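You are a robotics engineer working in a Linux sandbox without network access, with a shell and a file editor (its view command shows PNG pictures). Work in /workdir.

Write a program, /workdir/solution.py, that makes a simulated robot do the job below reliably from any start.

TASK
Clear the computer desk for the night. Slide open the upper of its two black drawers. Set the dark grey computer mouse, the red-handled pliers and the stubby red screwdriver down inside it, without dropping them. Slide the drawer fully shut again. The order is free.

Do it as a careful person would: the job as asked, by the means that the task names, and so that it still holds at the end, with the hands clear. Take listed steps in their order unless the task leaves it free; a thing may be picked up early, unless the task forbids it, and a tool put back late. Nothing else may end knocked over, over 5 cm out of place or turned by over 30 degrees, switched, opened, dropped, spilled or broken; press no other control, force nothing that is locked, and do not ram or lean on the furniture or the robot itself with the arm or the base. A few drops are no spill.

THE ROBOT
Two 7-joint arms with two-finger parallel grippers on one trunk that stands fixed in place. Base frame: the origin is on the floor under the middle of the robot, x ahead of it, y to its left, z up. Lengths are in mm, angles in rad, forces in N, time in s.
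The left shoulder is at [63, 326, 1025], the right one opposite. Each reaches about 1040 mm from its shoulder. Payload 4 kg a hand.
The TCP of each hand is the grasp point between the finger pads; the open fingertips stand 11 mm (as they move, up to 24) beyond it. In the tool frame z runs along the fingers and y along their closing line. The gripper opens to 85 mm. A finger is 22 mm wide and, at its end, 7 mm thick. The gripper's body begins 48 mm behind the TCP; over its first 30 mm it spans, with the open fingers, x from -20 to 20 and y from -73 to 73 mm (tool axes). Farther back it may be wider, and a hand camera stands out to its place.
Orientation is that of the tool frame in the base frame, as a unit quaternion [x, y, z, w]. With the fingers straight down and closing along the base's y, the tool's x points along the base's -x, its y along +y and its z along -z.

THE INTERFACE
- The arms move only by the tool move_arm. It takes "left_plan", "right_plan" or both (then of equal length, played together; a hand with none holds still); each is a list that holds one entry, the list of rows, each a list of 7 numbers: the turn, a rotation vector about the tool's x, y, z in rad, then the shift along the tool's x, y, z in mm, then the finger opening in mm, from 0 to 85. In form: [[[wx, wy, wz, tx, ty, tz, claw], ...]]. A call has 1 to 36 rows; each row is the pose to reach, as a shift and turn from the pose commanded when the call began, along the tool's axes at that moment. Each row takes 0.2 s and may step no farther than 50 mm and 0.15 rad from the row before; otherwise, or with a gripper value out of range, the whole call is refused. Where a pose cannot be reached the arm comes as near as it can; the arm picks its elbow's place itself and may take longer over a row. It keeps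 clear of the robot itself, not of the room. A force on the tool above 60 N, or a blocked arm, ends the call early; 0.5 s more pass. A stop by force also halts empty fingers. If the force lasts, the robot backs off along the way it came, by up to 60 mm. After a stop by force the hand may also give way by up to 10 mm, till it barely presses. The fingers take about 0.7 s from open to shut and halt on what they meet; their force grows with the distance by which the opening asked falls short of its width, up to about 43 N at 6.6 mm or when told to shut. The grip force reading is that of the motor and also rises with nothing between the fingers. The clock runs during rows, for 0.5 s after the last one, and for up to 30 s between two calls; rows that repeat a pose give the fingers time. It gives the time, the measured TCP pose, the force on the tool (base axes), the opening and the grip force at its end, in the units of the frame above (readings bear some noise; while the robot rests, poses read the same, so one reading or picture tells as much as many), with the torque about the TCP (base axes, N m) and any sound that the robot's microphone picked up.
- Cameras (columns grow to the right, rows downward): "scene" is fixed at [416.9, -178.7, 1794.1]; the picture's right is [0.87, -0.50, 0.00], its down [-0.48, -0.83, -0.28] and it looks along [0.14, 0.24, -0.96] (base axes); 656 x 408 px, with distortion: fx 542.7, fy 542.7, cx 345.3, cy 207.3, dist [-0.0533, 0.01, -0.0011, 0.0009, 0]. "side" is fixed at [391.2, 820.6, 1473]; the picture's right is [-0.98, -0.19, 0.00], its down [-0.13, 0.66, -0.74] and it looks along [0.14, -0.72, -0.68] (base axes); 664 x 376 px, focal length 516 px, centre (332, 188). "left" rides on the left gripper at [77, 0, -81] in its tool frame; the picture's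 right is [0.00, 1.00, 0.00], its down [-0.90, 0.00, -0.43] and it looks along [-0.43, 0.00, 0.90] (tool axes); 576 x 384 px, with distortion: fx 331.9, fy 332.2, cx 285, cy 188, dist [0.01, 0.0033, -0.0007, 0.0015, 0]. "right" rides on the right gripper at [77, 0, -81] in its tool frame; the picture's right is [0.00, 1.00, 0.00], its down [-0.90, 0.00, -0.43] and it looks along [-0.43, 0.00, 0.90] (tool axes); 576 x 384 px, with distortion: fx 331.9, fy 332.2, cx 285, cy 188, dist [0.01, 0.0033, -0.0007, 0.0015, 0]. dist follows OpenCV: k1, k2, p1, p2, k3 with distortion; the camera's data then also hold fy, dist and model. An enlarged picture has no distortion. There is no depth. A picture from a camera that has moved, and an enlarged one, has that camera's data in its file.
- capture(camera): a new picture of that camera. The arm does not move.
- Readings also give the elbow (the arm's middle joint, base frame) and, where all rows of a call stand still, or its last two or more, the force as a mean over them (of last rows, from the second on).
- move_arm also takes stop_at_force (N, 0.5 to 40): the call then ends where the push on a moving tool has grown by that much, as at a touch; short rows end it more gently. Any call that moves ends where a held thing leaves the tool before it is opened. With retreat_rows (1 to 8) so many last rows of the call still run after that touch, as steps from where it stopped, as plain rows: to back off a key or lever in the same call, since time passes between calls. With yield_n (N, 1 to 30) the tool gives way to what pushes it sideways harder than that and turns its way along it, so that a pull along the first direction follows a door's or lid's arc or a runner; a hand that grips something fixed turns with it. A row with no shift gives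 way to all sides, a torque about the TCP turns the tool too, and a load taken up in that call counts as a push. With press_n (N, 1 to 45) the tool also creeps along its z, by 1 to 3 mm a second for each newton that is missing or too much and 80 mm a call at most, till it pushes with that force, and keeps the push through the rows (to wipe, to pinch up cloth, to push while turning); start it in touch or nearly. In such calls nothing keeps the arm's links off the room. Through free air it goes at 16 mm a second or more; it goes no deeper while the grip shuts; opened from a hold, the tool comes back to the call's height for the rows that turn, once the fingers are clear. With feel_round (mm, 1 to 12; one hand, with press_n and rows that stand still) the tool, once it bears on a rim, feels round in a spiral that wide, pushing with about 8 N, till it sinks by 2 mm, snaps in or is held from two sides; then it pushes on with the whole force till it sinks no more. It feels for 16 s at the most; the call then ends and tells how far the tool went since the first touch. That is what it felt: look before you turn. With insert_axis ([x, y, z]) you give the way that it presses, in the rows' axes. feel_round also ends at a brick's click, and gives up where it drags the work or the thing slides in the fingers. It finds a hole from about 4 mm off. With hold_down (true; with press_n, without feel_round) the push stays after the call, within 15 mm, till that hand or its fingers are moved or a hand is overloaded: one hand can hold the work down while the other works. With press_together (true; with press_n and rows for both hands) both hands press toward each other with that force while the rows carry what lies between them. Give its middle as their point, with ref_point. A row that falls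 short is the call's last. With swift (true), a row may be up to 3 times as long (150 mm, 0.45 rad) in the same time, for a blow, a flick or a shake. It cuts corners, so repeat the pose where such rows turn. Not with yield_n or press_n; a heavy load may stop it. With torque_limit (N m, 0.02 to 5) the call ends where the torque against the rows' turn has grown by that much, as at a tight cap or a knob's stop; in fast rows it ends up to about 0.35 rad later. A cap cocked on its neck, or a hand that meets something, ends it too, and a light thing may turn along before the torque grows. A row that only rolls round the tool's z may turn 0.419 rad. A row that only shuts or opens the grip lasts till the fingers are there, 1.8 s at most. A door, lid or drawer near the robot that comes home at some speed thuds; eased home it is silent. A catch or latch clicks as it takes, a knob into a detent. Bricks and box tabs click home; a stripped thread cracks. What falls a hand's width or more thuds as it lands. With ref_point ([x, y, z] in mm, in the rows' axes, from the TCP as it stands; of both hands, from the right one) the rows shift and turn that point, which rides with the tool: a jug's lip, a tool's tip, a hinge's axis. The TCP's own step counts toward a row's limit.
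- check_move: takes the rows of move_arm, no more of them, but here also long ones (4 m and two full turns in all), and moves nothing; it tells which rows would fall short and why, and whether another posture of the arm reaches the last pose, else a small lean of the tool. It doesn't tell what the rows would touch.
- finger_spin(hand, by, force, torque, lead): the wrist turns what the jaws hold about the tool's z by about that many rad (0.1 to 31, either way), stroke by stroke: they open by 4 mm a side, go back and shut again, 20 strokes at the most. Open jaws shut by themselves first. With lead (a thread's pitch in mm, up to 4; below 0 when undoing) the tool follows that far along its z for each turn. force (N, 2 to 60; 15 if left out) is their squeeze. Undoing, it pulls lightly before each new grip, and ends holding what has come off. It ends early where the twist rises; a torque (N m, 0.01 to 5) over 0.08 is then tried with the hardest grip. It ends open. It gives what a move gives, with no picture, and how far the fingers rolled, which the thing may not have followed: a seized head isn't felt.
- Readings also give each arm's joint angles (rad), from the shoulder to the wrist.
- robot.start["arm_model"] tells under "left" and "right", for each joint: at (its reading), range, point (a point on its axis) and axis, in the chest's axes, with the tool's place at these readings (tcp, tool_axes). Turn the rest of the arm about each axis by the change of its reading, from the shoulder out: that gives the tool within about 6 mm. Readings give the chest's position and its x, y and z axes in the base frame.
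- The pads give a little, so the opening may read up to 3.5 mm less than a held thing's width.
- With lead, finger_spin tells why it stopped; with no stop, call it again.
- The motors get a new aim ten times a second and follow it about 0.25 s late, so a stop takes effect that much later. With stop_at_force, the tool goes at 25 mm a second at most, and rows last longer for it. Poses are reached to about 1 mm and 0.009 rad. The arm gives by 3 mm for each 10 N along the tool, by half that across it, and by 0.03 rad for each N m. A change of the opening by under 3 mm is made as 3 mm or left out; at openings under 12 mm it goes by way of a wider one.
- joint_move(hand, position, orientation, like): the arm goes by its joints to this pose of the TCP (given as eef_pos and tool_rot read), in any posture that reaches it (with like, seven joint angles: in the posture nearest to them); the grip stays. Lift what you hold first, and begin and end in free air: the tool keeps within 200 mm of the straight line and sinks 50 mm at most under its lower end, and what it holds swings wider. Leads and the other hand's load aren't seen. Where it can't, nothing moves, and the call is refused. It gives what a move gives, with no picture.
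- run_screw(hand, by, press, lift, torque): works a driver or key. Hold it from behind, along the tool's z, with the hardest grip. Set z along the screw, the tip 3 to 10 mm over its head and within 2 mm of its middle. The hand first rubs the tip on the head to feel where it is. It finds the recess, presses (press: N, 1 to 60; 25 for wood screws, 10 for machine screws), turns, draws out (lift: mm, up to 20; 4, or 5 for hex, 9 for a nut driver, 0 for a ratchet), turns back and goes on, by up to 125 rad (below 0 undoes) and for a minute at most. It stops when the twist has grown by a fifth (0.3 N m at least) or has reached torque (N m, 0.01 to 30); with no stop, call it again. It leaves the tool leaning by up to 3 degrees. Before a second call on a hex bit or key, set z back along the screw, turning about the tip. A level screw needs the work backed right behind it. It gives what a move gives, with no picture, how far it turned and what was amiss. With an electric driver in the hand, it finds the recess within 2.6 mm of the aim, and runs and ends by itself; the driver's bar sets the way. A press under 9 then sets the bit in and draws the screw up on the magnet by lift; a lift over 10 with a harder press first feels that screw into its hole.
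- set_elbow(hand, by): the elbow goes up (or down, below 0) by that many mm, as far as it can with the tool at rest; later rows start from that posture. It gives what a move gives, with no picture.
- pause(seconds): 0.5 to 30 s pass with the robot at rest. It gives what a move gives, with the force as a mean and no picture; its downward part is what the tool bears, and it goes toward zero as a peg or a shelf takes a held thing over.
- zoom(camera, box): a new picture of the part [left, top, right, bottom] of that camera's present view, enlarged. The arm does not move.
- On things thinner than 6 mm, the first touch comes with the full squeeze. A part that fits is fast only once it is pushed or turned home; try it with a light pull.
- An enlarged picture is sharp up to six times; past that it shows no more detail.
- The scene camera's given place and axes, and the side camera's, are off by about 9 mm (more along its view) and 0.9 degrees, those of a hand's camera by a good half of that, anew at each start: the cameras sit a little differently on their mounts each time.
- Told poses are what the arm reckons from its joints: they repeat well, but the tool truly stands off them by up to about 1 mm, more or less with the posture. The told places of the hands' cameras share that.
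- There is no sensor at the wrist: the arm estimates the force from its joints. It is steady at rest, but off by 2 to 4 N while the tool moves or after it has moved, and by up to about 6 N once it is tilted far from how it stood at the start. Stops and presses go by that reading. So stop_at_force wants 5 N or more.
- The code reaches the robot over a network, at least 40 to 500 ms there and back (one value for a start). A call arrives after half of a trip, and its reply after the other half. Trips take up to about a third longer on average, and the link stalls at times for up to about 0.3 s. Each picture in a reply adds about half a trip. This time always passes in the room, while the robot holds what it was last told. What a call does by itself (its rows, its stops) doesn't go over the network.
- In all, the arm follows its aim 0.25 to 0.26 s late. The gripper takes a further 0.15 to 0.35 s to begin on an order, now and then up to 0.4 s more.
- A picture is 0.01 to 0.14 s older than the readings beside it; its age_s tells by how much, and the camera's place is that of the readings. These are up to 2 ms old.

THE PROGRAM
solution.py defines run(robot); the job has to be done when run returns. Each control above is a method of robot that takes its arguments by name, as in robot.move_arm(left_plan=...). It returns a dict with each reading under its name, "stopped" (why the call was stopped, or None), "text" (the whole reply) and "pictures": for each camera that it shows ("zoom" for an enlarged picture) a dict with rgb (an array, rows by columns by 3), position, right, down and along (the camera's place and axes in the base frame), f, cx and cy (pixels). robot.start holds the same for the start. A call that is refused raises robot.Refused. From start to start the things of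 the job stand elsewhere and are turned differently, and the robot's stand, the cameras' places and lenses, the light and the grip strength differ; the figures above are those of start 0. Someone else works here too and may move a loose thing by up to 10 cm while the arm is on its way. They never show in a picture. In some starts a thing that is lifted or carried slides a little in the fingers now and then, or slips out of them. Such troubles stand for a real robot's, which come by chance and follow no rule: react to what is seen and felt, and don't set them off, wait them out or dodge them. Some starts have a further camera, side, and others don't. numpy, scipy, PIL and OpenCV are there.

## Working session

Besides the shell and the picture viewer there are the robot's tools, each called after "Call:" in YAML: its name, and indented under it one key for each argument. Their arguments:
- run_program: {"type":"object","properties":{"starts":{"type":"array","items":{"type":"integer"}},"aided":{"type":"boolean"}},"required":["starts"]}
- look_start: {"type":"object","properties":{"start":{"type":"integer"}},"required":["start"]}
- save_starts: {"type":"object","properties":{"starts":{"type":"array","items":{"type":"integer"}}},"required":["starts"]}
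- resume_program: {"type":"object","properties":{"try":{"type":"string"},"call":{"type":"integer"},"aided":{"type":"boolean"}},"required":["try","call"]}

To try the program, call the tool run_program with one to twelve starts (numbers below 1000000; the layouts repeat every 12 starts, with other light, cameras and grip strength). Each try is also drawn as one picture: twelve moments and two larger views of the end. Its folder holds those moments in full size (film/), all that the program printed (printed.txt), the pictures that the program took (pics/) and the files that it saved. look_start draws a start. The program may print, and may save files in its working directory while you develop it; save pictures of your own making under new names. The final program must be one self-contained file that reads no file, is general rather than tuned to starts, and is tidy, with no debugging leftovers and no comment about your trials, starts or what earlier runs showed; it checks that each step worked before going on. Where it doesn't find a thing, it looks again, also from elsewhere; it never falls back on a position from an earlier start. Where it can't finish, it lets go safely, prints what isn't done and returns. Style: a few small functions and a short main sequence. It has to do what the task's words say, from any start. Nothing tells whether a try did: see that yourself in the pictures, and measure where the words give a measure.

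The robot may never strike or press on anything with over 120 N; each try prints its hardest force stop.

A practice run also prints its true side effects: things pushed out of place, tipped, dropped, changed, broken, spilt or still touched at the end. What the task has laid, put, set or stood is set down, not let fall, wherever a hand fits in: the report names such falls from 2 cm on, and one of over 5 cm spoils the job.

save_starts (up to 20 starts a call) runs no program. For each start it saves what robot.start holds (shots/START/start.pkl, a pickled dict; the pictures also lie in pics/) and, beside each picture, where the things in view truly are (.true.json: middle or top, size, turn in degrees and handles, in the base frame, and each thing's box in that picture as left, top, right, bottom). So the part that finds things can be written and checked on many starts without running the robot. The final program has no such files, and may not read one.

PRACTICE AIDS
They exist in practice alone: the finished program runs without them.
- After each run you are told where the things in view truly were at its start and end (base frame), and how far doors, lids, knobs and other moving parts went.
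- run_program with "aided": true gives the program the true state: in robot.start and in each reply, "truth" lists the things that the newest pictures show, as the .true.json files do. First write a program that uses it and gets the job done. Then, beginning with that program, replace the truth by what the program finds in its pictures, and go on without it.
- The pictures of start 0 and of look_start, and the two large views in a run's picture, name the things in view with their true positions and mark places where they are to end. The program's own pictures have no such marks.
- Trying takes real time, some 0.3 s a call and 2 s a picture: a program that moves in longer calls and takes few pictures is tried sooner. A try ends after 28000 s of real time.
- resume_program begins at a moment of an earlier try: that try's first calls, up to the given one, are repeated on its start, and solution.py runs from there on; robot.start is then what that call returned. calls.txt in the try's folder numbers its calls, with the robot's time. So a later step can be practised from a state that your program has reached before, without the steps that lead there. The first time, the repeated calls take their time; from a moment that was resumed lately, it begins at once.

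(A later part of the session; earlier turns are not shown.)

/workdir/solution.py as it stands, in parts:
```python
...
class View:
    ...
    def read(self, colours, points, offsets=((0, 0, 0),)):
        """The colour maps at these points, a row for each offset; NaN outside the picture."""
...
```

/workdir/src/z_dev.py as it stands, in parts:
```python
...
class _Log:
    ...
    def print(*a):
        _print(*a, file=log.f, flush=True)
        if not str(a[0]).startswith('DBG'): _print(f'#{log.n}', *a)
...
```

```bash
cd /workdir && md5sum solution.py final_candidate_1.py && wc -l solution.py && python3 -c "import ast;ast.parse(open('solution.py').read());print('parses')" && grep -nE "truth|open\(|pickle|imwrite|\.save\(" solution.py; echo done
```

```text
1ef74112a1a2ad7567e616e7cfcd87a4  solution.py
1ef74112a1a2ad7567e616e7cfcd87a4  final_candidate_1.py
874 solution.py
parses
done
```

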